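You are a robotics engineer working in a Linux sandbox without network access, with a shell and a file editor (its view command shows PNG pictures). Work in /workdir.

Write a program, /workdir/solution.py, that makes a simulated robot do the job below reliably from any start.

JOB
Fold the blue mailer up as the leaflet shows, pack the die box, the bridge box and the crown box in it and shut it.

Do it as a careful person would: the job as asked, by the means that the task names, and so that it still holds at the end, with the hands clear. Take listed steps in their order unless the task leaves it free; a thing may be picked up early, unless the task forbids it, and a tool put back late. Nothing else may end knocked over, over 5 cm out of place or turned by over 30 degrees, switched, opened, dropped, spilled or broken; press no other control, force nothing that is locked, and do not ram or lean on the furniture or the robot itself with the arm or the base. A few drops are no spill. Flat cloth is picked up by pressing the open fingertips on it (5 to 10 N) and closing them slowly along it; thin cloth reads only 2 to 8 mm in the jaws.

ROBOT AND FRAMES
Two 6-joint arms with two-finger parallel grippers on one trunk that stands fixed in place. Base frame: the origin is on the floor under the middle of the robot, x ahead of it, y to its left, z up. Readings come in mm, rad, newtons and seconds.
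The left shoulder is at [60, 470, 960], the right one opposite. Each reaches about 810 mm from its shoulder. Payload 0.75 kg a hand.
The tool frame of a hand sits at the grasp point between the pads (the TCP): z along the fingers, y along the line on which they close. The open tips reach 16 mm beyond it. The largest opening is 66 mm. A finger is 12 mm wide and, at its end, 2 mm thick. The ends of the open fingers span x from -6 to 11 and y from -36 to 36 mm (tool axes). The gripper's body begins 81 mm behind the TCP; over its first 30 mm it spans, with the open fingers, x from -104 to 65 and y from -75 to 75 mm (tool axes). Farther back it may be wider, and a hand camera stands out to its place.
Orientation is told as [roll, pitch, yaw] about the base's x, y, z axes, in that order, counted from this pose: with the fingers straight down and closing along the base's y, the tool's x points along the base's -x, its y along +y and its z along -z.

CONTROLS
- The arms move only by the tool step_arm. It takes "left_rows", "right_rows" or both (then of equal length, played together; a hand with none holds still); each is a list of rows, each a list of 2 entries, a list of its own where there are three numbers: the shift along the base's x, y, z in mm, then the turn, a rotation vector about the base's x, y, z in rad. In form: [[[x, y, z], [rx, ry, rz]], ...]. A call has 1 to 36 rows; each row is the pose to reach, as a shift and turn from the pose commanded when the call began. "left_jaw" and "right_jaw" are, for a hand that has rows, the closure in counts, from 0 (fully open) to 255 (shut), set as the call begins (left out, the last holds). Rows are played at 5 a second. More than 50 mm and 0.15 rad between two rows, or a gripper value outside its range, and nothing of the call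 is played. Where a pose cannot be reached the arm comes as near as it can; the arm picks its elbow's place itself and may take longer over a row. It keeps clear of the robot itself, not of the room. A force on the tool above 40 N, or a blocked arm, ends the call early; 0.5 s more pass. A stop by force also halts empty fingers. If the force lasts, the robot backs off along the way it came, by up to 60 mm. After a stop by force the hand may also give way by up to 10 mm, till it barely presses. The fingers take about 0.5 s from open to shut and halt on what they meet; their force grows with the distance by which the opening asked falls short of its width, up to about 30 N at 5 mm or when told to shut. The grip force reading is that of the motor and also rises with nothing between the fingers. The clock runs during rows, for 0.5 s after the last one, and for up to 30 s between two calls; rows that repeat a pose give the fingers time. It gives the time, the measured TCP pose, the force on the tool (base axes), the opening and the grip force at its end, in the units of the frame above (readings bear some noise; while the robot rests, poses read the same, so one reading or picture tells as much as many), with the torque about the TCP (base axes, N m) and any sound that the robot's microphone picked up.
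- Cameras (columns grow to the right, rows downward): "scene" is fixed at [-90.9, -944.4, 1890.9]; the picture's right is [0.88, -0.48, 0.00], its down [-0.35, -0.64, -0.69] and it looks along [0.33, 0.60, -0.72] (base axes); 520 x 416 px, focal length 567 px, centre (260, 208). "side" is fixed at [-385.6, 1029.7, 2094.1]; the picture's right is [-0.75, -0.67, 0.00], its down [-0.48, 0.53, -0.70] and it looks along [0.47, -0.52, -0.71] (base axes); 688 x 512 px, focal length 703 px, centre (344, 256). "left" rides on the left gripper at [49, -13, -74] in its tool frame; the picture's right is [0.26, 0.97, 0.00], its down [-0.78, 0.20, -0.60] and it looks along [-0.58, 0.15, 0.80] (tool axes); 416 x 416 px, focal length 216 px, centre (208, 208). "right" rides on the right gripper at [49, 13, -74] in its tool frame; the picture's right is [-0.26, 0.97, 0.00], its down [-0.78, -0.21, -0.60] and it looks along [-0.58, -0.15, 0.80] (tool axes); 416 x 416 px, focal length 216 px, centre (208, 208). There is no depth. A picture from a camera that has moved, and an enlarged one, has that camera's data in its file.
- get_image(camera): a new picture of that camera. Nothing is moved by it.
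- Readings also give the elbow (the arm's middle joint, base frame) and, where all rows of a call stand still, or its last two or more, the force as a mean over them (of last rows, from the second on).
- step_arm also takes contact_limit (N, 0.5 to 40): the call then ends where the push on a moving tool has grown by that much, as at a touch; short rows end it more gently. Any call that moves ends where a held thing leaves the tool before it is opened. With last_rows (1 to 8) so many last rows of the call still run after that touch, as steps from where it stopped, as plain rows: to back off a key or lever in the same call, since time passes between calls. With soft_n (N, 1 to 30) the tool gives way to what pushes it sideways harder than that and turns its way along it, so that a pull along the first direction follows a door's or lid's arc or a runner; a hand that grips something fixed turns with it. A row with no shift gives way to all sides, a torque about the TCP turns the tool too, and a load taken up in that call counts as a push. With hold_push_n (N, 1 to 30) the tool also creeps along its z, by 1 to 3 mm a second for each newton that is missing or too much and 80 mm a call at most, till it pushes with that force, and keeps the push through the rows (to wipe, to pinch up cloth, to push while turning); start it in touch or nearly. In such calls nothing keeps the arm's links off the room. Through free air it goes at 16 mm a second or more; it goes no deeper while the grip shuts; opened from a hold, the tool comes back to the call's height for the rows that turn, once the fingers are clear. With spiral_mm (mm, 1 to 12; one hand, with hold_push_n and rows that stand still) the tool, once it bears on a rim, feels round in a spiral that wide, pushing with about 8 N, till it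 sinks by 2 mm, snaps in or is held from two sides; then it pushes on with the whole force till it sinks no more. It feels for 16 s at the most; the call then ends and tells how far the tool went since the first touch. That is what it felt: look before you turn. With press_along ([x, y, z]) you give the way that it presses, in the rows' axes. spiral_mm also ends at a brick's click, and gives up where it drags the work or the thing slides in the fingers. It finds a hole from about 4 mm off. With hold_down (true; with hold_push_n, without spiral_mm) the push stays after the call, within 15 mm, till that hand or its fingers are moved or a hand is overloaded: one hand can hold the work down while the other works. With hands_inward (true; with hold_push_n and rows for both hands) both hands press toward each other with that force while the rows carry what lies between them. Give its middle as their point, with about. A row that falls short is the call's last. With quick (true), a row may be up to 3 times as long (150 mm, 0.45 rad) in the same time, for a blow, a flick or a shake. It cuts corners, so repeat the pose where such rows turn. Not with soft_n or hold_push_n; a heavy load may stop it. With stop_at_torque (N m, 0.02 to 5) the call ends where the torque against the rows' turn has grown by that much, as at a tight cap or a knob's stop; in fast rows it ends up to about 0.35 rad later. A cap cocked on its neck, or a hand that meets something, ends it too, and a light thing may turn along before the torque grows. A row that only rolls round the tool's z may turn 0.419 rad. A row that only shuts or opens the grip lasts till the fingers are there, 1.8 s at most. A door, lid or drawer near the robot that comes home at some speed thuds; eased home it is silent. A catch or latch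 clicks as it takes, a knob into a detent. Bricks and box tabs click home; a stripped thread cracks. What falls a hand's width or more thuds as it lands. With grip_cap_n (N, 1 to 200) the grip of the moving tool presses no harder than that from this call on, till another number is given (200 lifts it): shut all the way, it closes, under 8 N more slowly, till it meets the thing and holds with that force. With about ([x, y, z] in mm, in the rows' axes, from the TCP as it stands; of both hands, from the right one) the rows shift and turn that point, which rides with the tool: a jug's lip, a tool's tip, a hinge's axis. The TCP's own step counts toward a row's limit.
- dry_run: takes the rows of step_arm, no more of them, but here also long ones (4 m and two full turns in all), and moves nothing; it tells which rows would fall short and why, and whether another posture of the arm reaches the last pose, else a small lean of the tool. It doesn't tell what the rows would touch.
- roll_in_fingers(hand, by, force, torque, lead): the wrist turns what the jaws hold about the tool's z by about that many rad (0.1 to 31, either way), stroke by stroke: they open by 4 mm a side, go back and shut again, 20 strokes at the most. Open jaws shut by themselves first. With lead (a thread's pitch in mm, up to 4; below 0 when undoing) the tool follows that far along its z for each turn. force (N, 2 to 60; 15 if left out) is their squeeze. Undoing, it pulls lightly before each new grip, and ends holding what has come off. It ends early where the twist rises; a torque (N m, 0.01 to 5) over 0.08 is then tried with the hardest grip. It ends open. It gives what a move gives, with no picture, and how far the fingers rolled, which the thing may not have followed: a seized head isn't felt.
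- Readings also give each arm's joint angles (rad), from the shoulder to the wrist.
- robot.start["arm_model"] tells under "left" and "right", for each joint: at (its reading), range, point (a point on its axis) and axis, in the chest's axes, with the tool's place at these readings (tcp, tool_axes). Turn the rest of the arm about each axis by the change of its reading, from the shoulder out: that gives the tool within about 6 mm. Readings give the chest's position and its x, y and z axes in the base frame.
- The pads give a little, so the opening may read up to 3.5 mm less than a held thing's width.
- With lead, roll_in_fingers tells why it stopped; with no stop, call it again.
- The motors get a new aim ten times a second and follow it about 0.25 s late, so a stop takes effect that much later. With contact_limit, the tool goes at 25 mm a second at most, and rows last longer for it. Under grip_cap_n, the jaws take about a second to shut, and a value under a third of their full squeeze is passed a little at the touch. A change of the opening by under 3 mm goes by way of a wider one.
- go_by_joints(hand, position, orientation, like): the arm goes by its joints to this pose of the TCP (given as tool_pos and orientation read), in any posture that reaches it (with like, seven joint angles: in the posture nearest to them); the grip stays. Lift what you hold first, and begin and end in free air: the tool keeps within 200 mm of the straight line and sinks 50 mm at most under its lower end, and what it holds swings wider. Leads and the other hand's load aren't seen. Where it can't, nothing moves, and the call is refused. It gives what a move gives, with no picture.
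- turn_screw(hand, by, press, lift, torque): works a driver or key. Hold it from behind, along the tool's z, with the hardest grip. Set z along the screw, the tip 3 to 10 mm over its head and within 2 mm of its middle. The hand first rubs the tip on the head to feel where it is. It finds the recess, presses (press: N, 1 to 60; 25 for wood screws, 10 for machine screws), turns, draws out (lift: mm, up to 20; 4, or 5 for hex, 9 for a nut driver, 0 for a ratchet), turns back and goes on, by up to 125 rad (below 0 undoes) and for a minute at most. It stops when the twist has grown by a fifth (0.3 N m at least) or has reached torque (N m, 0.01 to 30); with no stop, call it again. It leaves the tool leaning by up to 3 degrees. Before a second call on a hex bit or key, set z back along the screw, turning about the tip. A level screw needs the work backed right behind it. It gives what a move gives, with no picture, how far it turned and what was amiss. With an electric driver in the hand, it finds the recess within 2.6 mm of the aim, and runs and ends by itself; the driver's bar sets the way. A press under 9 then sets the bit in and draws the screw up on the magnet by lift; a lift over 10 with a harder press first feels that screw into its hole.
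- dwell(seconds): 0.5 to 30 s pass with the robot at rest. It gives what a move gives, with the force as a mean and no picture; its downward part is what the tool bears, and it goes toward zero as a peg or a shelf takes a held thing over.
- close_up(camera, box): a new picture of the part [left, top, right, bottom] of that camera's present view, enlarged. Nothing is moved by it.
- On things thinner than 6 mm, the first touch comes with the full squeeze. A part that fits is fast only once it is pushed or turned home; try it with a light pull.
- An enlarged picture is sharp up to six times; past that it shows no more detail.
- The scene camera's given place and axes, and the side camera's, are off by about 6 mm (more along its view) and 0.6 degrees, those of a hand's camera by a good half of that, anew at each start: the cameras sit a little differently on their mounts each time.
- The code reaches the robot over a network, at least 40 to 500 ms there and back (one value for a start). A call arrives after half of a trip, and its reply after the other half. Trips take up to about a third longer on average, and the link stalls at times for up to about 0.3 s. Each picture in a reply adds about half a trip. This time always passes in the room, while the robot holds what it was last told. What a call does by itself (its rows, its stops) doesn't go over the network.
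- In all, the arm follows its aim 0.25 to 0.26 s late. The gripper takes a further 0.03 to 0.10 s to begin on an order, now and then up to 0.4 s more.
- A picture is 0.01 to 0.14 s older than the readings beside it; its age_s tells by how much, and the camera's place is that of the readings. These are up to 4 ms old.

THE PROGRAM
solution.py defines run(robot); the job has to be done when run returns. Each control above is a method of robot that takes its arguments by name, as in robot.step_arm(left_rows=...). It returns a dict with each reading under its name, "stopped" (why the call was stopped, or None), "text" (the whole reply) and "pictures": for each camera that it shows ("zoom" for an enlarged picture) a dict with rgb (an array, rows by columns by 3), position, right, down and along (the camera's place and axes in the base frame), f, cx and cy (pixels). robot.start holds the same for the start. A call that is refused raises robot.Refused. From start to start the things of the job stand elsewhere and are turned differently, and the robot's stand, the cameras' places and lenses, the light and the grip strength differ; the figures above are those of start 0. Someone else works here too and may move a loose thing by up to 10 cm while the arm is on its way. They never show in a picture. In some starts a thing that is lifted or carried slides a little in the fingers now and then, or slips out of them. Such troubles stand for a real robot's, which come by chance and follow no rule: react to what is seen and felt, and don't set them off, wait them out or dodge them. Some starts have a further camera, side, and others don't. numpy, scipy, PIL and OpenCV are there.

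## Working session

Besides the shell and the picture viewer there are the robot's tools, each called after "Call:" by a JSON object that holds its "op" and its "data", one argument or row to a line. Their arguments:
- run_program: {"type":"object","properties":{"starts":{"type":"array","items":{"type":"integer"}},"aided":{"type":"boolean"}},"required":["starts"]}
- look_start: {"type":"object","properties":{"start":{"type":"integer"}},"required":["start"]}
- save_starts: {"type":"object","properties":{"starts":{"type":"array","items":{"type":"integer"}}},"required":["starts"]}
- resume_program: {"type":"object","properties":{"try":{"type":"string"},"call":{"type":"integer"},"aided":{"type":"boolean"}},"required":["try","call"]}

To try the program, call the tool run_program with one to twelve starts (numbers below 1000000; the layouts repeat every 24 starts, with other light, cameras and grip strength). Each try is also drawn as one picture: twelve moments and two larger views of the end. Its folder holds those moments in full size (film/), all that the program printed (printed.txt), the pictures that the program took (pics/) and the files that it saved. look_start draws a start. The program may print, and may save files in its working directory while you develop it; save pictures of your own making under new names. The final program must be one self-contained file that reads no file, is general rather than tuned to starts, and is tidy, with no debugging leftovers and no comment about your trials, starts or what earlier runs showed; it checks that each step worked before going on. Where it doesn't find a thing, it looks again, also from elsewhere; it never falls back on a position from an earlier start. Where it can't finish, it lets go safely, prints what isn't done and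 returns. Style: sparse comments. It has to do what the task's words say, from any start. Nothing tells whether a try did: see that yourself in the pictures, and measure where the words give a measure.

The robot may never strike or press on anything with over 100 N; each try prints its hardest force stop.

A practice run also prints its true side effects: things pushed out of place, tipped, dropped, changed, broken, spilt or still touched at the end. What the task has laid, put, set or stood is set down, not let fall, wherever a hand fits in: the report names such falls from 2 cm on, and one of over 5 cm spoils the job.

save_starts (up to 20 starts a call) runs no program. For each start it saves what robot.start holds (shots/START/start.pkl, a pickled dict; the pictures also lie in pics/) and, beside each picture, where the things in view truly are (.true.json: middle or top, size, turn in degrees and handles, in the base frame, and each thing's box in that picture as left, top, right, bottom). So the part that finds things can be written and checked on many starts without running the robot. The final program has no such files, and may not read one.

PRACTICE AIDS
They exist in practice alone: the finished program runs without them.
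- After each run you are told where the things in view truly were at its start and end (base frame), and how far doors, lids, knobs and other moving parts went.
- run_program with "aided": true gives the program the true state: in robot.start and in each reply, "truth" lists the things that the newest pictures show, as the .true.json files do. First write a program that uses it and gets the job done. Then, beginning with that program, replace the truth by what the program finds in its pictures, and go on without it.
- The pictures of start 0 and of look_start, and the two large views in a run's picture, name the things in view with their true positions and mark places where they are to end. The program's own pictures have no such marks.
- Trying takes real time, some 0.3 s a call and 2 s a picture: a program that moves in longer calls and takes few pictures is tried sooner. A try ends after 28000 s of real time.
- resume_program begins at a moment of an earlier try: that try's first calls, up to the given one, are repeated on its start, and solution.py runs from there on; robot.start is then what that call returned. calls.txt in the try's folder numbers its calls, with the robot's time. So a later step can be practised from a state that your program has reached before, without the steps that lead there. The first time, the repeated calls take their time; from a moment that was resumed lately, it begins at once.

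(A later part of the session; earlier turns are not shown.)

```bash
cd /workdir && ls && wc -l src/*.py
```

```text
a.txt
b.txt
cal16.pkl
cal22.pkl
cal4.pkl
dbg.py
dev.py
ed.py
f1.py
feas.py
feas2.py
fing.pkl
fmap.py
geo1.py
job_before_flip_cleanup.py
job_hug.py
layouts.pkl
layouts.png
lg.py
m.png
m1.txt
m2.txt
mk.py
mock.py
mock0.txt
mock1.txt
mock10.txt
mock11.txt
mock12.txt
mock13.txt
mock14.txt
mock15.txt
mock16.txt
mock17.txt
mock18.txt
mock19.txt
mock2.txt
mock20.txt
mock21.txt
mock22.txt
mock23.txt
mock3.txt
mock4.txt
mock5.txt
mock6.txt
mock7.txt
mock8.txt
mock9.txt
mockall.py
mont.py
o.png
o1.txt
pics
rect.py
runs
shots
solution.py
src
start0
t1.py
t10.py
t11.py
t12.py
t13.py
t14.py
t15.py
t16.py
t17.py
t18.py
t19.py
t2.py
t20.py
t21.py
t3.py
t30.py
t31.py
t32.py
t33.py
t34.py
t35.py
t36.py
t37.py
t38.py
t39.py
t4.py
t40.py
t41.py
t42.py
t43.py
t44.py
t45.py
t46.py
t5.py
t6.py
t7.py
t8.py
t9.py
top.py
   251 src/arm.py
   155 src/board.py
    90 src/boxes.py
    79 src/calib.py
    20 src/e1.py
    33 src/e10.py
    16 src/e11.py
    26 src/e12.py
    12 src/e13.py
     8 src/e14.py
    10 src/e15.py
    15 src/e16.py
    18 src/e17.py
    13 src/e18.py
    29 src/e19.py
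    27 src/e2.py
     6 src/e20.py
    35 src/e21.py
    29 src/e22.py
    35 src/e23.py
    23 src/e24.py
    27 src/e25.py
    42 src/e26.py
    27 src/e27.py
    23 src/e28.py
    14 src/e29.py
    17 src/e3.py
    15 src/e30.py
    25 src/e31.py
    17 src/e32.py
    14 src/e33.py
    26 src/e34.py
    17 src/e35.py
    15 src/e36.py
    21 src/e37.py
    12 src/e38.py
    15 src/e39.py
    32 src/e4.py
    11 src/e40.py
    19 src/e41.py
    13 src/e42.py
    15 src/e43.py
    15 src/e44.py
     7 src/e45.py
    14 src/e46.py
    19 src/e47.py
     7 src/e48.py
     9 src/e49.py
    28 src/e5.py
    21 src/e6.py
    11 src/e7.py
    29 src/e8.py
     9 src/e9.py
   119 src/eyes.py
    48 src/head.py
   719 src/job.py
   701 src/job_ctx14.py
   154 src/model.py
   145 src/pack.py
   215 src/task.py
   267 src/vision.py
   156 src/x_dev.py
    75 src/x_lib.py
  4115 total
```

```bash
cd /workdir && cat src/job.py
```

```text
# ---------------------------------------------------------------- reaching
def behind(p, R, push, width):
    """The hand's pose that puts the end of the rear finger, as seen along push, at p."""
    return p + R[:, 1] * np.sign(R[:, 1] @ push) * width / 2, R


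def sole(R):
    """How far a fingertip's lowest corner lies under its middle."""
    return (5 * abs(R[2, 0]) + 2.2 * abs(R[2, 1])) * UP


def leaning(arm, push, back=(0,), aside=(0,)):
    """Tool axes that close along push, with their rank: leaning back and to the left by these angles, best first."""
    level = np.cross(UP, push)
    axes = [(abs(a - back[0]) + 0.3 * abs(b - aside[0]), turn(-np.radians(a) * level) @ turn(-np.radians(b) * push)
             @ pointing(bearing(push), 90, roll)) for a in back for b in aside for roll in (90, -90)]
    return [(rank + arm.swing(R), R) for rank, R in axes]


def on_platform(p, R):
    points = hand_points(p, R, OPEN)
    return ((points[:, 0] < 205) & (points[:, 2] < 848)).any()


def flatwise(heading, roll):
    """Tool axes, in a flat panel's axes, with the fingers on both its faces."""
    return pointing(heading, 0, 90 + roll)


HOLDING = 14
ANY_SIDE = (0, 10, -10, 20, -20, 30, -30, 38, -38)


class Reacher(Watcher):
    def __init__(self, robot):
        super().__init__(robot)
        self.blocks, self.holder, self.touched, self.done, self.fast = {}, None, [], set(), {}
        self.guesses = []

    def other(self, arm):
        return self.right if arm is self.left else self.left

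    def hindrance(self, arm, poses, width, touch=(), alone=False, margin=4, mailer=None):
        """What is in the way of these poses, if anything. The fingers may touch the panels named."""
        if arm.room(poses) < 0:
            return 'the joints'
        other = self.other(arm)
        others = hand_points(*other.aim, other.width)
        mailer = mailer or self.mailer
        card, raised = mailer.cloud(), mailer.cloud(touch)
        raised = raised[raised[:, 2] > TABLE + 5]
        things = np.vstack([card[:0]] + [block.top for name, block in self.blocks.items() if name not in touch])
        for p, R, *_ in poses:
            body = p + BODY @ R.T
            if body[:, 2].min() < TABLE + 8:
                return 'the table'
            if on_platform(p, R):
                return 'the platform'
            if not alone and min(body_gap(others, p, R), finger_gap(others, p, R, width)) < 22:
                return 'the other hand'
            if body_gap(card, p, R) < margin + 2 or finger_gap(raised, p, R, width) < margin:
                return 'the card'
            if min(body_gap(things, p, R), finger_gap(things, p, R, width)) < margin:
                return 'another thing'

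    def over(self, arm, p, R, height):
        p = np.r_[p[:2], max(p[2], TABLE + height)]
        while arm.joints(p, R)[2] < arm.LOW[2] + 0.05:
            p = p + 5 * unit((arm.shoulder - p) * [1, 1, 0])
        for _ in range(8):
            R = arm.pose(np.clip(arm.joints(p, R), arm.LOW + 0.03, arm.HIGH - 0.03))[1]
        return p, R

    def travel(self, arm, p, R, width, lowest=0):
        """Up, across by the lowest clear way, and down to the pose."""
        self.let_go(arm, 0)
        self.resync(arm)
        shares = np.linspace(0, 1, 14)
        for margin, height, straight in itertools.product((10, 2), (25, 50, 90, 130, 180, 250), (True, False)):
            a, b = (arm.joints(*self.over(arm, *end, max(height, lowest))) for end in (arm.aim, (p, R)))
            way = [arm.between(a, b, t) if straight else arm.pose(a + t * (b - a)) for t in shares]
            if not self.hindrance(arm, way, max(width, arm.width), margin=margin):
                break
        else:
            raise NoWay(f'the {arm.name} hand has no clear way')
        start, *way = way[::13] if straight else way
        if abs(width - arm.width) < 3:
            return self.move({arm: [start, *way, (p, R)]})
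        self.move({arm: [start]})
        self.move({arm: [*way, (p, R)]}, jaws={arm: width})

    def resync(self, arm):
        """A stop leaves the commanded pose unknown, which shows as a lasting lag; in free air a jump mends that."""
        lag = np.abs(arm.q - arm.goal)[2:] / [0.022, 0.016, 0.014, 0.02]
        if lag.max() > 1 and arm.aim[0][2] > TABLE + 70 and not self.hindrance(arm, [arm.aim], arm.width, margin=15):
            print('   resync', arm.name, lag)
            with contextlib.suppress(self.robot.Refused):
                self.jump(arm, *arm.aim)

    def let_go(self, arm, rise=30):
        p, R = arm.aim
        if arm.force.any() or rise:
            self.move({arm: [(p, R), (p + rise * unit(0.2 * UP - R[:, 2]), R)]})

    def stand_back(self, arm):
        p = np.r_[360, self.mailer.p[1] + 270 * arm.side, TABLE + 150]
        if np.linalg.norm(arm.aim[0] - p) > 20:
            self.travel(arm, p, pointing(-60 * arm.side, 75), arm.width)

    def ease_off(self, arm):
        """Lifts a hand that only pressed the card down, and takes it out of the other one's way."""
        if arm is not self.holder and arm.force.any():
            with contextlib.suppress(NoWay):
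                self.stand_back(arm)

    def overlook(self, arm, turned=0):
        """Takes the open hand to where its camera has the whole mailer before it."""
        for distance, dip, heading in itertools.product((220, 270, 330), (85, 70), (75, 95, 55)):
            pose = self.viewpoint(arm, pointing(-(heading + turned) * arm.side, dip), self.mailer.at(0, 10 * arm.side, 30), distance)
            if not self.hindrance(arm, [pose], OPEN, margin=25):
                with contextlib.suppress(NoWay):
                    return self.travel(arm, *pose, OPEN)

    def get_clear(self, *arms):
        """After a mishap: the hands let go and draw back the way their fingers point."""
        if self.holder in arms:
            self.holder = None
        for arm in arms:
            if arm.force.any() or finger_gap(self.mailer.cloud(), arm.p, arm.R, arm.width) < 25:
                p, R = arm.p, arm.R
                self.move({arm: [(p + 2 * UP, R)]}, jaws={arm: min(OPEN, arm.width + 18)}, rest=2, grip_cap_n=200)
                self.move({arm: [self.over(arm, p - 55 * R[:, 2], R, p[2] - TABLE + 30)]}, speed=70)

    def look(self, arm, moved=None, shift=6, spread=0.22):
        """Finds anew how the mailer lies; moved: the angles that some creases are now thought to have."""
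        guesses = [self.mailer.folded({**(moved or {}), **guess, **self.fast}) for guess in self.guesses or [{}]]
        self.mailer, self.guesses = guesses[0], []
        sigma = unsure(shift, shift / 2, creases=2)
        sigma[[5 + INDEX[name] for name in moved or ()]] = spread if len(guesses) == 1 else 0.1
        sigma[[5 + INDEX[name] for name in self.fast]] = 0.01

        def judge(m, views, lost):
            m, views = m.copy(), [copy.copy(view) for view in views]
            if lost:
                m = locate(m, views, m.yaw + np.radians(np.arange(-60, 61, 5)))[0]
            estimate(m, views, sigma)
            return agreement(m, views), m, views

        for turned in (0, 30, -30):
            if arm:
                self.ease_off(self.other(arm))
                self.overlook(arm, turned)
            views = [self.fixed_view(name, self.mailer.at(40, 0, 50), 260) for name in self.trusted]
            views += [self.hand_view(hand) for hand in self.arms if hand is arm or not arm]
            for lost in (False, True):
                results = [judge(guess, views, lost) for guess in guesses]
                _, m, seen = max(results, key=lambda result: result[0])
                if len(results) > 1: print('   guesses', [round(r[0]) for r in results])
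                self.saw(m, seen)
                if share_found(seen) > 0.4:
                    self.mailer = m
                    return m
        raise Trouble('the mailer was lost from sight')

    def press(self, arm, p, R, force=21):
        self.travel(arm, p + 8 * UP, R, HOLDING)
        self.move({arm: [(p, R), (p, R, -force * UP)]}, speed=40)

    def stances(self, arm, spots):
        """Poses, best first, in which both fingertips press on one of these spots of the flat card."""
        options = []
        for k, spot in enumerate(spots):
            p = self.mailer.at(*spot, CARD / 2)
            if arm.force.any() and np.linalg.norm(p - arm.p) < 15:
                options.append((-9, arm.aim))
            for aside, dip, roll in itertools.product((-40, -20, 0, 20, 40), range(35, 91, 5), (0, -70, 70)):
                R = pointing(bearing(p - arm.shoulder) + aside, dip, roll)
                if arm.room([(p, R)]) > 0 and not on_platform(p - 30 * UP, R):
                    rank = 6 * k + abs(aside) / 5 + abs(dip - 65) / 3 + abs(roll) / 7
                    options.append((rank, (p + sole(R) + abs(R[2, 1]) * HOLDING / 2 * UP, R)))
        return [pose for _, pose in sorted(options, key=lambda option: option[0])
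                if not self.hindrance(arm, [pose], HOLDING, alone=True)]

    def arrange(self, arm, options, plan, width, moved, spots=()):
        """Takes the best option whose plan (hand poses, the mailer's states) is clear and leaves the other hand room.

        Unless that hand holds the mailer, it is put to press on one of the spots, or stands back if there are none."""
        other, clear, self.touched = self.other(arm), {}, moved
        stays = self.holder is other
        stances = functools.cache(lambda: [other.aim] if stays else self.stances(other, spots) if spots else [None])
        options = [option for _, option in sorted(options, key=lambda option: option[0])]

        def work(option):
            poses, states = plan(option)
            why = arm.room(poses) < 0 and 'the joints'
            for pose, m in zip(poses, states):
                why = why or self.hindrance(arm, [pose], width, moved, alone=True, mailer=m)
            self.why(why, poses)
            card = np.vstack([m.cloud() for m in states])[::2]
            return not why and (card[card[:, 2] > TABLE + 6], np.vstack([hand_points(*pose[:2], width) for pose in poses]))

        def gap(pose, card, hand):
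            return min(min(body_gap(points, *pose), finger_gap(points, *pose, HOLDING)) + bonus
                       for points, bonus in ((card, 99 if stays else 18), (hand, 0)))

        for need in (35, 22):
            for k, option in enumerate(options):
                if k not in clear:
                    clear[k] = work(option)
                for stance in stances() if clear[k] else ():
                    if stance is None:
                        if gap(other.aim, *clear[k]) < 60:
                            self.stand_back(other)
                        self.let_go(other, 30 * other.force.any())
                        return option
                    if gap(stance, *clear[k]) > need:
                        self.chosen(arm, plan(option)[0], stance, gap(stance, *clear[k]))
                        if spots and not (other.force.any() and np.allclose(stance[0], other.aim[0])):
                            if body_gap(hand_points(*arm.aim, arm.width), stance[0] + 40 * UP, stance[1]) < 70:
                                self.stand_back(arm)
                            self.press(other, *stance)
                        return option
        raise NoWay(f'the hands cannot get at the {moved[0]}')


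# ---------------------------------------------------------------- folding
HANDLE = 'back_ear', 1


class Folder(Reacher):
    def unpinch(self, arm, width=30, away=30):
        if arm is self.holder:
            self.holder = None
        self.grip(arm, width)
        p, R = arm.aim
        self.move({arm: [self.over(arm, p - away * R[:, 2], R, p[2] - TABLE + 0.8 * away)]}, speed=100)

    def bring(self, arm, *place):
        """Slides the mailer to this place with the hand that holds it."""
        (p, R), m, force = arm.aim, self.mailer, arm.force
        states = self.slide(m, *place)
        poses = [(state.p + state.R @ m.R.T @ (p - m.p) + UP, state.R @ m.R.T @ R) for state in states]
        if self.hindrance(arm, poses[-1:], 6, NAMES, mailer=states[-1]):
            raise NoWay('the holding hand does not get there')
        self.move({arm: poses + [(poses[-1][0] - UP, poses[-1][1], force)]}, speed=50)
        self.mailer = states[-1]
        return {}

    def release(self, arm, *place):
        self.stand_back(self.other(arm))
        with contextlib.suppress(NoWay):
            self.bring(arm, *place)
        self.unpinch(arm)
        return {wall: min(84, self.mailer[wall]) for wall in ('front', 'back')}

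    def take(self, arm, name, spots, headings, states, holds=(), touch=(), width=36, rolls=(0, 180)):
        """Pinches a panel at one of these spots; gives the poses that carry it through these states of the mailer.

        headings: ways that the fingers may point in the flat panel, best first."""
        def plan(option):
            spot, grasp = option
            poses = [(m.on(name, *spot), m.frames()[0][INDEX[name]] @ grasp) for m in states]
            line = spot - np.arange(80)[:, None] * grasp[:2, 2]
            depth = np.any([_inside(INDEX[n], line, 0.1) for n in (name, *touch)], 0).sum()
            edge, R = self.mailer.on(name, *line[depth - 1]), poses[0][1]
            return [(edge + k * R[:, 2], R) for k in (-9, 0.6 * depth)] + poses, [self.mailer] * 2 + states

        options = [(10 * i + 4 * k + arm.swing(plan((spot, grasp))[0][0][1]), (spot, grasp))
                   for i, spot in enumerate(spots) for k, heading in enumerate(headings)
                   for grasp in (flatwise(heading, roll) for roll in rolls)]
        before, first, *poses = plan(self.arrange(arm, options, plan, 6, [name, *touch], holds))[0]
        self.travel(arm, *before, width)
        self.move({arm: [first, poses[0]]}, speed=70)
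        self.settle(arm, within=2)
        self.grip(arm, 0)
        if arm.width < 0.7:
            raise Trouble(f'the pinch missed the {name}')
        return [(*pose, m) for pose, m in zip(poses, states)]

    def carry(self, arm, steps, speed=80):
        self.move({arm: [(p, R) for p, R, _ in steps]}, speed=speed)
        self.mailer = steps[-1][2].copy()
        self.probe_all(arm, self.mailer)

    def between(self, start, end, steps):
        """States of the mailer on the way from some crease angles to others."""
        return [self.mailer.folded({name: start.get(name, self.mailer[name]) * (1 - t) + end[name] * t for name in end})
                for t in np.linspace(0, 1, steps + 1)]

    def slide(self, m, x, y, yaw):
        """States of the mailer on the way to another place."""
        states, spin = [], (yaw - m.yaw + np.pi) % (2 * np.pi) - np.pi
        for t, up in ((0, 0), (0.05, 2), (0.5, 2), (1, 2), (1, 0)):
            states.append(m.copy())
            states[-1].p, states[-1].R = m.p + np.r_[t * ([x, y] - m.p[:2]), up], turn(t * spin * UP) @ m.R
        return states
< truncated lines 297-451 >
...), 80)
        self.press(arm, m.at(-25, 0, WALL) + sole(R), R, 6)
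        self.glimpse('press', arm, 'lid', 'tuck', 'front', 'back')
        self.let_go(arm, 40)
        self.done.add('lid pressed')
        return {'lid': 180 - m['back']}

    def raise_back(self, arm):
        """One hand raises the back wall by its ear; the other takes it over, stands it up and keeps it so."""
        other = self.other(arm)
        if self.mailer['back'] > 30:
            with contextlib.suppress(NoWay):
                self.take_back(other)
                return self.lean_back(other, 68)
        for most, ear in itertools.product((84, 78, 72, 66), (80, 72)):
            try:
                self.carry(arm, self.take(arm, HANDLE, [(99, 116)], (-105, -115, -125, -135, -145),
                                          self.between({HANDLE: ear}, {'back': most, HANDLE: ear}, 6)))
                break
            except NoWay:
                continue
        else:
            raise NoWay('the back ear is out of reach')
        self.holder = arm
        self.glimpse('raised', arm, 'back', 'front', HANDLE)
        self.take_back(other)
        self.glimpse('taken', other, 'back', 'front', HANDLE)
        self.unpinch(arm)
        return {**self.lean_back(other, 68), HANDLE: 84}

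    def take_back(self, arm):
        states = [self.mailer.folded({'back': a}) for a in (self.mailer['back'], 68, 87)]
        p, R, m = self.take(arm, 'back', [(u, -74) for u in (92, 98, 104)], (112, 118, 124, 106), states, (),
                            [('back_ear', -1), ('wing', -1)])[0]
        axes, origin = (part[INDEX['back']] for part in m.frames())
        self.holder, self.grasp = arm, ((p - origin) @ axes, axes.T @ R)

    def lean_back(self, arm, degrees):
        """Sets the angle of the pinched back wall, and presses the mailer down by it."""
        poses = []
        for m in self.between({}, {'back': degrees}, 2)[1:]:
            axes, origin = (part[INDEX['back']] for part in m.frames())
            poses.append((origin + axes @ self.grasp[0] - UP, axes @ self.grasp[1], -6 * axes[:, 0]))
        self.move({arm: poses}, speed=50)
        return {'back': degrees}

    def overturn(self, arm, s):
        """While the other hand tips the mailer, one finger gets under a side; it pushes that up and over the ears."""
        m, other, inward = self.mailer, self.other(arm), -s * self.mailer.R[:, 1]
        inner, top, outer = ('inner', s), ('top', s), ('outer', s)
        tip, foot = turn(np.radians(7) * s * m.R[:, 0]), m.at(0, -s * HALF_V, 0)
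        tipped = m.copy()
        tipped.p, tipped.R = foot + tip @ (m.p - foot), tip @ m.R
        way = [(a, 0, 0) for a in (24, 40, 57, 74, 90)] + [(90, b, 0) for b in (22, 45, 68, 88)] + [(90, 88, c) for c in (20, 40, 58)]
        states = [tipped] * 2 + [m.folded({outer: a, top: b, inner: c}) for a, b, c in way]

        def plan(R):
            along, poses = unit(R[:, 2] - m.R[:, 0] * (R[:, 2] @ m.R[:, 0])), []
            for k, state in enumerate(states):
                edge, crease = (state.on(inner, -8, v * s, -CARD / 2) for v in (223.2, 160.25))
                p = edge + (30 if k < 4 else 22) * min(along, unit(crease - edge), key=lambda way: way @ inward)
                poses.append(behind(p + sole(R) - 12 * (k == 0) * inward, R, inward, OPEN if k < 4 else 20))
            return poses, states

        options = leaning(arm, inward, (28, 24, 20, 16), [s * -k for k in (12, 18, 6, 25, 0)])
        poses = plan(self.arrange(arm, options, plan, 20, [inner, top, outer, ('front_ear', s), ('back_ear', s)]))[0]
        (p, R), down = other.aim, other.force
        self.travel(arm, poses[0][0] - 45 * poses[0][1][:, 2], poses[0][1], OPEN)
        self.move({other: [(p, R), (foot + tip @ (p - foot) + 2 * UP, tip @ R)]}, speed=40)
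        self.glimpse('tipped', arm, outer, top, inner); self.peek('tipped', keep=True, hands=[arm])
        self.move({arm: poses[:2]}, speed=60)
        self.move({arm: poses[2:4], other: [(p, R), (p, R, -12 * UP)]}, speed=50)
        self.glimpse('under', arm, outer, top, inner)
        for part in poses[4:7], poses[7:9], poses[9:11], poses[11:12], poses[12:13], poses[13:]:
            self.move({arm: part}, speed=50, jaws={arm: 20})
            self.glimpse('over', arm, outer, top, inner)
        self.move({arm: poses[-2:3:-1] + [(poses[4][0] - 40 * inward + 20 * UP, poses[4][1])], other: [(p, R, down)]}, speed=80)
        return {outer: 45, top: 45, inner: 27}

    def shove(self, arm, s, way, reach, width, ending):
        """Plans to push a side inward with the leading fingertip, this far from the inner wall's crease.

        way: angles of the side's three creases; ending: further places of that fingertip, from the wall's foot,
        each with the hand's lean and opening."""
        m, inward = self.mailer, -s * self.mailer.R[:, 1]
        inner, top, outer = ('inner', s), ('top', s), ('outer', s)
        states = [m.folded({outer: a, top: b, inner: c}) for a, b, c in way[:1] + way]

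        def lead(p, R, width=width):
            return behind(p + sole(R), R, -inward, width) if width else (p + sole(R) - 5 * inward, R)

        def tilted(R, degrees):
            return turn(np.radians(degrees) * np.cross(inward, UP)) @ R

        def plan(R):
            poses = []
            for k, state in enumerate(states):
                lean = tilted(R, np.interp(k, (2, 5), (10, 0)))
                tip, edge = (state.on(inner, -6, v * s, -CARD / 2) for v in (160.25 + reach, 223))
                face = lean[:, 2] - 0.43 * inward
                if edge[2] > tip[2]:
                    tip = min(tip, edge + (tip[2] - edge[2]) / face[2] * face, key=lambda p: p @ inward)
                poses.append(lead(tip - (1 + 12 * (k == 0)) * inward, lean))
            poses += [lead(m.at(-6, s * (HALF_V - v), w), tilted(R, lean), opening) for v, w, lean, opening in ending]
            return poses, states + [m.folded({outer: 88, top: 45, inner: 55})] * len(ending)

        if width:
            options = leaning(arm, inward, (2, 5), [s * -k for k in (12, 18, 6, 25, 0, 32)])
        else:
            options = leaning(arm, m.R[:, 0], (10, 16, 4, 22, 28), [s * k for k in (3, 8, -2)])
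        poses = plan(self.arrange(arm, options, plan, width, [inner, top, outer, ('front_ear', s), ('back_ear', s)]))[0]
        self.travel(arm, *poses[0], width)
        self.settle(arm, within=2)
        return poses[1:]

    def crimp(self, arm, s):
        """Folds the narrow top of a side, by pressing beside its ridge while the outer wall stands at its stop."""
        m, inward = self.mailer, -s * self.mailer.R[:, 1]
        inner, top, outer = ('inner', s), ('top', s), ('outer', s)
        way = [(m[outer] + t * (90 - m[outer]), m[top], m[inner] + 2 * t) for t in (0, 0.25, 0.5, 0.75, 1)]
        way += [(90, max(6, m[top]), 64), (90, max(10, m[top]), 76)]
        poses = self.shove(arm, s, way, 8, 0, [(v, w, 0, 0) for v, w in ((10, 72.5), (12, 71), (13.5, 68.5), (14, 66), (14, 65))])
        self.move({arm: poses[:5]}, speed=60)
        self.glimpse('up', arm, outer, top, inner)
        for pose, (push, press) in zip(poses[5:], ((1, 5), (3, 11), (6, 16), (6, 19), (3, 20), (1, 20), (0, 24))):
            self.move({arm: [(*pose, push * inward - press * UP)]}, speed=25)
            self.glimpse('crimp', arm, outer, top, inner)
        p, R = poses[-1]
        self.move({arm: [(p + 4 * UP, R), (p + 15 * UP - 15 * inward, R), (p + 30 * UP - 70 * inward, R)]}, speed=60)
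        return {outer: 47, top: 48, inner: 36}

    def roll(self, arm, s):
        """Pushes a side over the ears, till the hand straddles the wall."""
        m = self.mailer
        inner, top, outer = ('inner', s), ('top', s), ('outer', s)
        way = [(m[outer] + t * (82 - m[outer]), m[top] + 6 * t, m[inner] + 6 * t) for t in (0, 0.33, 0.66, 1)]
        ending = [(35, 75, 18, OPEN), (45, 71, 18, 50), (48, 52, 11, 50), (47, 34, 6, 50), (27, 24, 0, 30), (18.5, 11, 0, 30)]
        poses = self.shove(arm, s, way, 36, OPEN, ending)
        for part, width in ((poses[:5], OPEN), (poses[5:6], 50), (poses[6:8], 50), (poses[8:], 30)):
            self.move({arm: part}, speed=50, jaws={arm: width})
            self.glimpse('roll', arm, outer, top, inner)
        self.settle(arm)

    def lock(self, arm, s):
        """Squeezes the straddled wall shut and slides down it, which draws the tabs into their slots."""
        self.roll(arm, s)
        names = [(k, s) for k in ('outer', 'top', 'inner')] + ['front', 'back']
        p, R = arm.aim
        self.guesses = [dict(zip(names, angles)) for angles in ((90, 79, 101), (51, 48, 65))]
        with contextlib.suppress(Stopped):
            self.grip(arm, 17)
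        with contextlib.suppress(Stopped):
            self.grip(arm, 0, grip_cap_n=200)
        self.glimpse('full', arm, *names)
        with contextlib.suppress(Stopped):
            self.grip(arm, 0, grip_cap_n=5)
            self.move({arm: [(p - 2 * UP, R, -13 * UP), (p - 6 * UP, R, -13 * UP)]}, speed=20, rest=1)
        self.glimpse('slid', arm, *names)
        self.move({arm: [(arm.p, R)]})
        self.grip(arm, 36, grip_cap_n=200)
        self.move({arm: [(p, R), (p - 80 * R[:, 2], R)]}, speed=80)
        self.glimpse('left', arm, *names)
        return self.guesses[0]

    def seat(self, arm, s):
        """Presses on a side's ridge till its tabs click."""
        m = self.mailer

        def plan(R):
            p = m.at(-6, 85 * s, WALL + 3) + sole(R)
            return [(p + 10 * UP, R), (p - 2 * UP, R)], [m, m]

        options = leaning(arm, m.R[:, 0], (10, 16, 4, 22, 28), [s * k for k in (0, 8, -8, 16, -16)])
        above, on = plan(self.arrange(arm, options, plan, 0, [(k, s) for k in ('outer', 'top', 'inner', 'front_ear', 'back_ear')]))[0]
        self.travel(arm, *above, 0)
        self.settle(arm)
        self.move({arm: [(*on, -4 * UP), (*on, -22 * UP)]}, speed=20, rest=1)
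        self.glimpse('seat', arm, ('top', s), 'front', 'back')
        self.let_go(arm)
        self.done.add(('pressed', s))
        return {('top', s): 86, ('inner', s): 94}

    def arc(self, name, u, v, degrees, w=0.0):
        """Where a point of the flat blank would be with that panel's crease at this angle."""
        return self.mailer.folded({name: degrees}).on(name, u, v, w)

    def outward(self, name):
        return self.mailer.R @ np.cross(UP, AXIS[INDEX[name]])

    def family(self, name):
        return [n for n, moves in zip(NAMES, MOVES[:, INDEX[name]]) if moves]

    def flip(self, arm, name, spots, holds=(), press=23):
        """Raises a panel: one fingertip presses behind its crease, the other closes on its edge, and the hand rocks over."""
        out, start = self.outward(name), self.mailer[name]

        def at(option, angle, away=0.0, width=OPEN):
            R = turn(np.radians(angle) * np.cross(out, UP)) @ option[0]
            pivot = self.mailer.at(*option[1], CARD / 2) + (away - OPEN) * out + max(0, -OPEN * sin(angle)) * UP
            return behind(pivot + sole(R), R, out, width)

        def plan(option):
            return ([at(option, -5, 7), at(option, option[2] / 2), at(option, option[2])],
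                    [self.mailer.folded({name: start + t * option[2]}) for t in (0, 0.5, 1)])

        options = [(rank + 2 * k + 54 - most, (R, spot, most)) for rank, R in leaning(arm, -out, (2.4,), ANY_SIDE)
                   for k, spot in enumerate(spots) for most in (54, 46, 39, 33, 28)]
        option = self.arrange(arm, options, plan, OPEN, self.family(name), holds)
        most = option[2]
        print('rock', most)
        p, R = at(option, -5, 7) if start < 11 else at(option, 0, max(0, 7 - start / 4))
        self.travel(arm, p + 4 * UP, R, OPEN)
        self.settle(arm)
        if start < 11:
            self.move({arm: [(p - UP, R, -2 * UP)]}, speed=30)
            for push in 12, 17, 23, 30:
                self.move({arm: [(p - UP - push * out, R, -1.5 * UP - out)]}, speed=30)
                print('     slid', round((p - arm.p) @ out, 1))
                if (p - arm.p) @ out > 9.5:
                    break
            self.mailer.p += min(0, (arm.p - p) @ out + 7) * out
        self.move({arm: [(*at(option, 0), -3 * UP), (*at(option, 0), -press * UP)]}, speed=30)
        tilt = 0
        for _ in range(4):
            # The inner fingertip has to bear the load, with the outer one just touching the table.
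            excess = -OPEN * arm.R[2, 1] * np.sign(arm.R[:, 1] @ out) - 2.5
            if excess < 0.3 and (excess > -0.3 or start >= 11):
                break
            tilt += 1.2 * np.degrees(excess / OPEN)
            self.move({arm: [(*at(option, tilt), -press * UP)]})
        self.grip(arm, 0, grip_cap_n=14)
        self.glimpse('shut', arm, name)
        least = 50 * cos(start)
        if arm.width > least:
            self.move({arm: [(*at(option, a, 0, arm.width), -force * UP) for a, force in ((4, 19), (14, 15), (most, 10))]}, speed=45)
        self.glimpse('flip', arm, name)
        held = arm.width > least
        if not held:
            self.move({arm: [(arm.p + 5 * UP, arm.R)]}, speed=50)
        self.grip(arm, OPEN, grip_cap_n=200)
        p, R = arm.aim
        self.move({arm: [(p, R), (p + 12 * out + 8 * UP, R), (p + 20 * out + 55 * UP, R)]}, speed=80)
        return {name: max(start, held * (0.55 * (most - 16) + 0.75 * start))}

    def sweep(self, arm, name, u, v, spots, most, width=30):
        """Pushes a raised panel over by its edge with one finger behind it, and lets it come back."""
        out = self.outward(name)
        hinge = self.mailer.on(name, *np.where(AXIS[INDEX[name]][:2], (u, v), PIVOT[INDEX[name]][:2]))
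        start = np.clip(22, self.mailer[name] - 10, self.mailer[name])
        gap = self.arc(name, u, v, start)[2] - TABLE - 3

        def at(R, angle, away=0.0, up=0.0):
            along = unit(R[:, 2] - np.cross(UP, out) * (R[:, 2] @ np.cross(UP, out)))
            inward = unit(hinge - self.arc(name, u, v, angle))
            depth = min(22, gap / abs(along[2]) + max(0, angle - 45) / 2)
            p = self.arc(name, u, v, angle, -CARD / 2) + depth * (along if along @ out > inward @ out else inward)
            return behind(p + sole(R) + away * out + up * UP, R, -out, width)

        def plan(R):
            angles = np.linspace(start, most, 5)
            return [at(R, a, 9 * (a == start)) for a in angles], [self.mailer.folded({name: a}) for a in angles]

        leans = (25, 30, 20, 15, 10) if start < 22 else (15, 20, 10, 25, 5)
        R = self.arrange(arm, leaning(arm, -out, leans, ANY_SIDE), plan, width, self.family(name), spots)
        self.travel(arm, *at(R, start, 9), width)
        way = [at(R, start, 2)] + [at(R, a) for a in np.r_[np.arange(start + 8, most, 12), most, most]]
        way += [at(R, a) for a in np.linspace(most, 0.45 * most, 6)] + [at(R, 0.42 * most, 5, 35)]
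        self.move({arm: way}, speed=70)
        return {name: 0.53 * most - 8}
```

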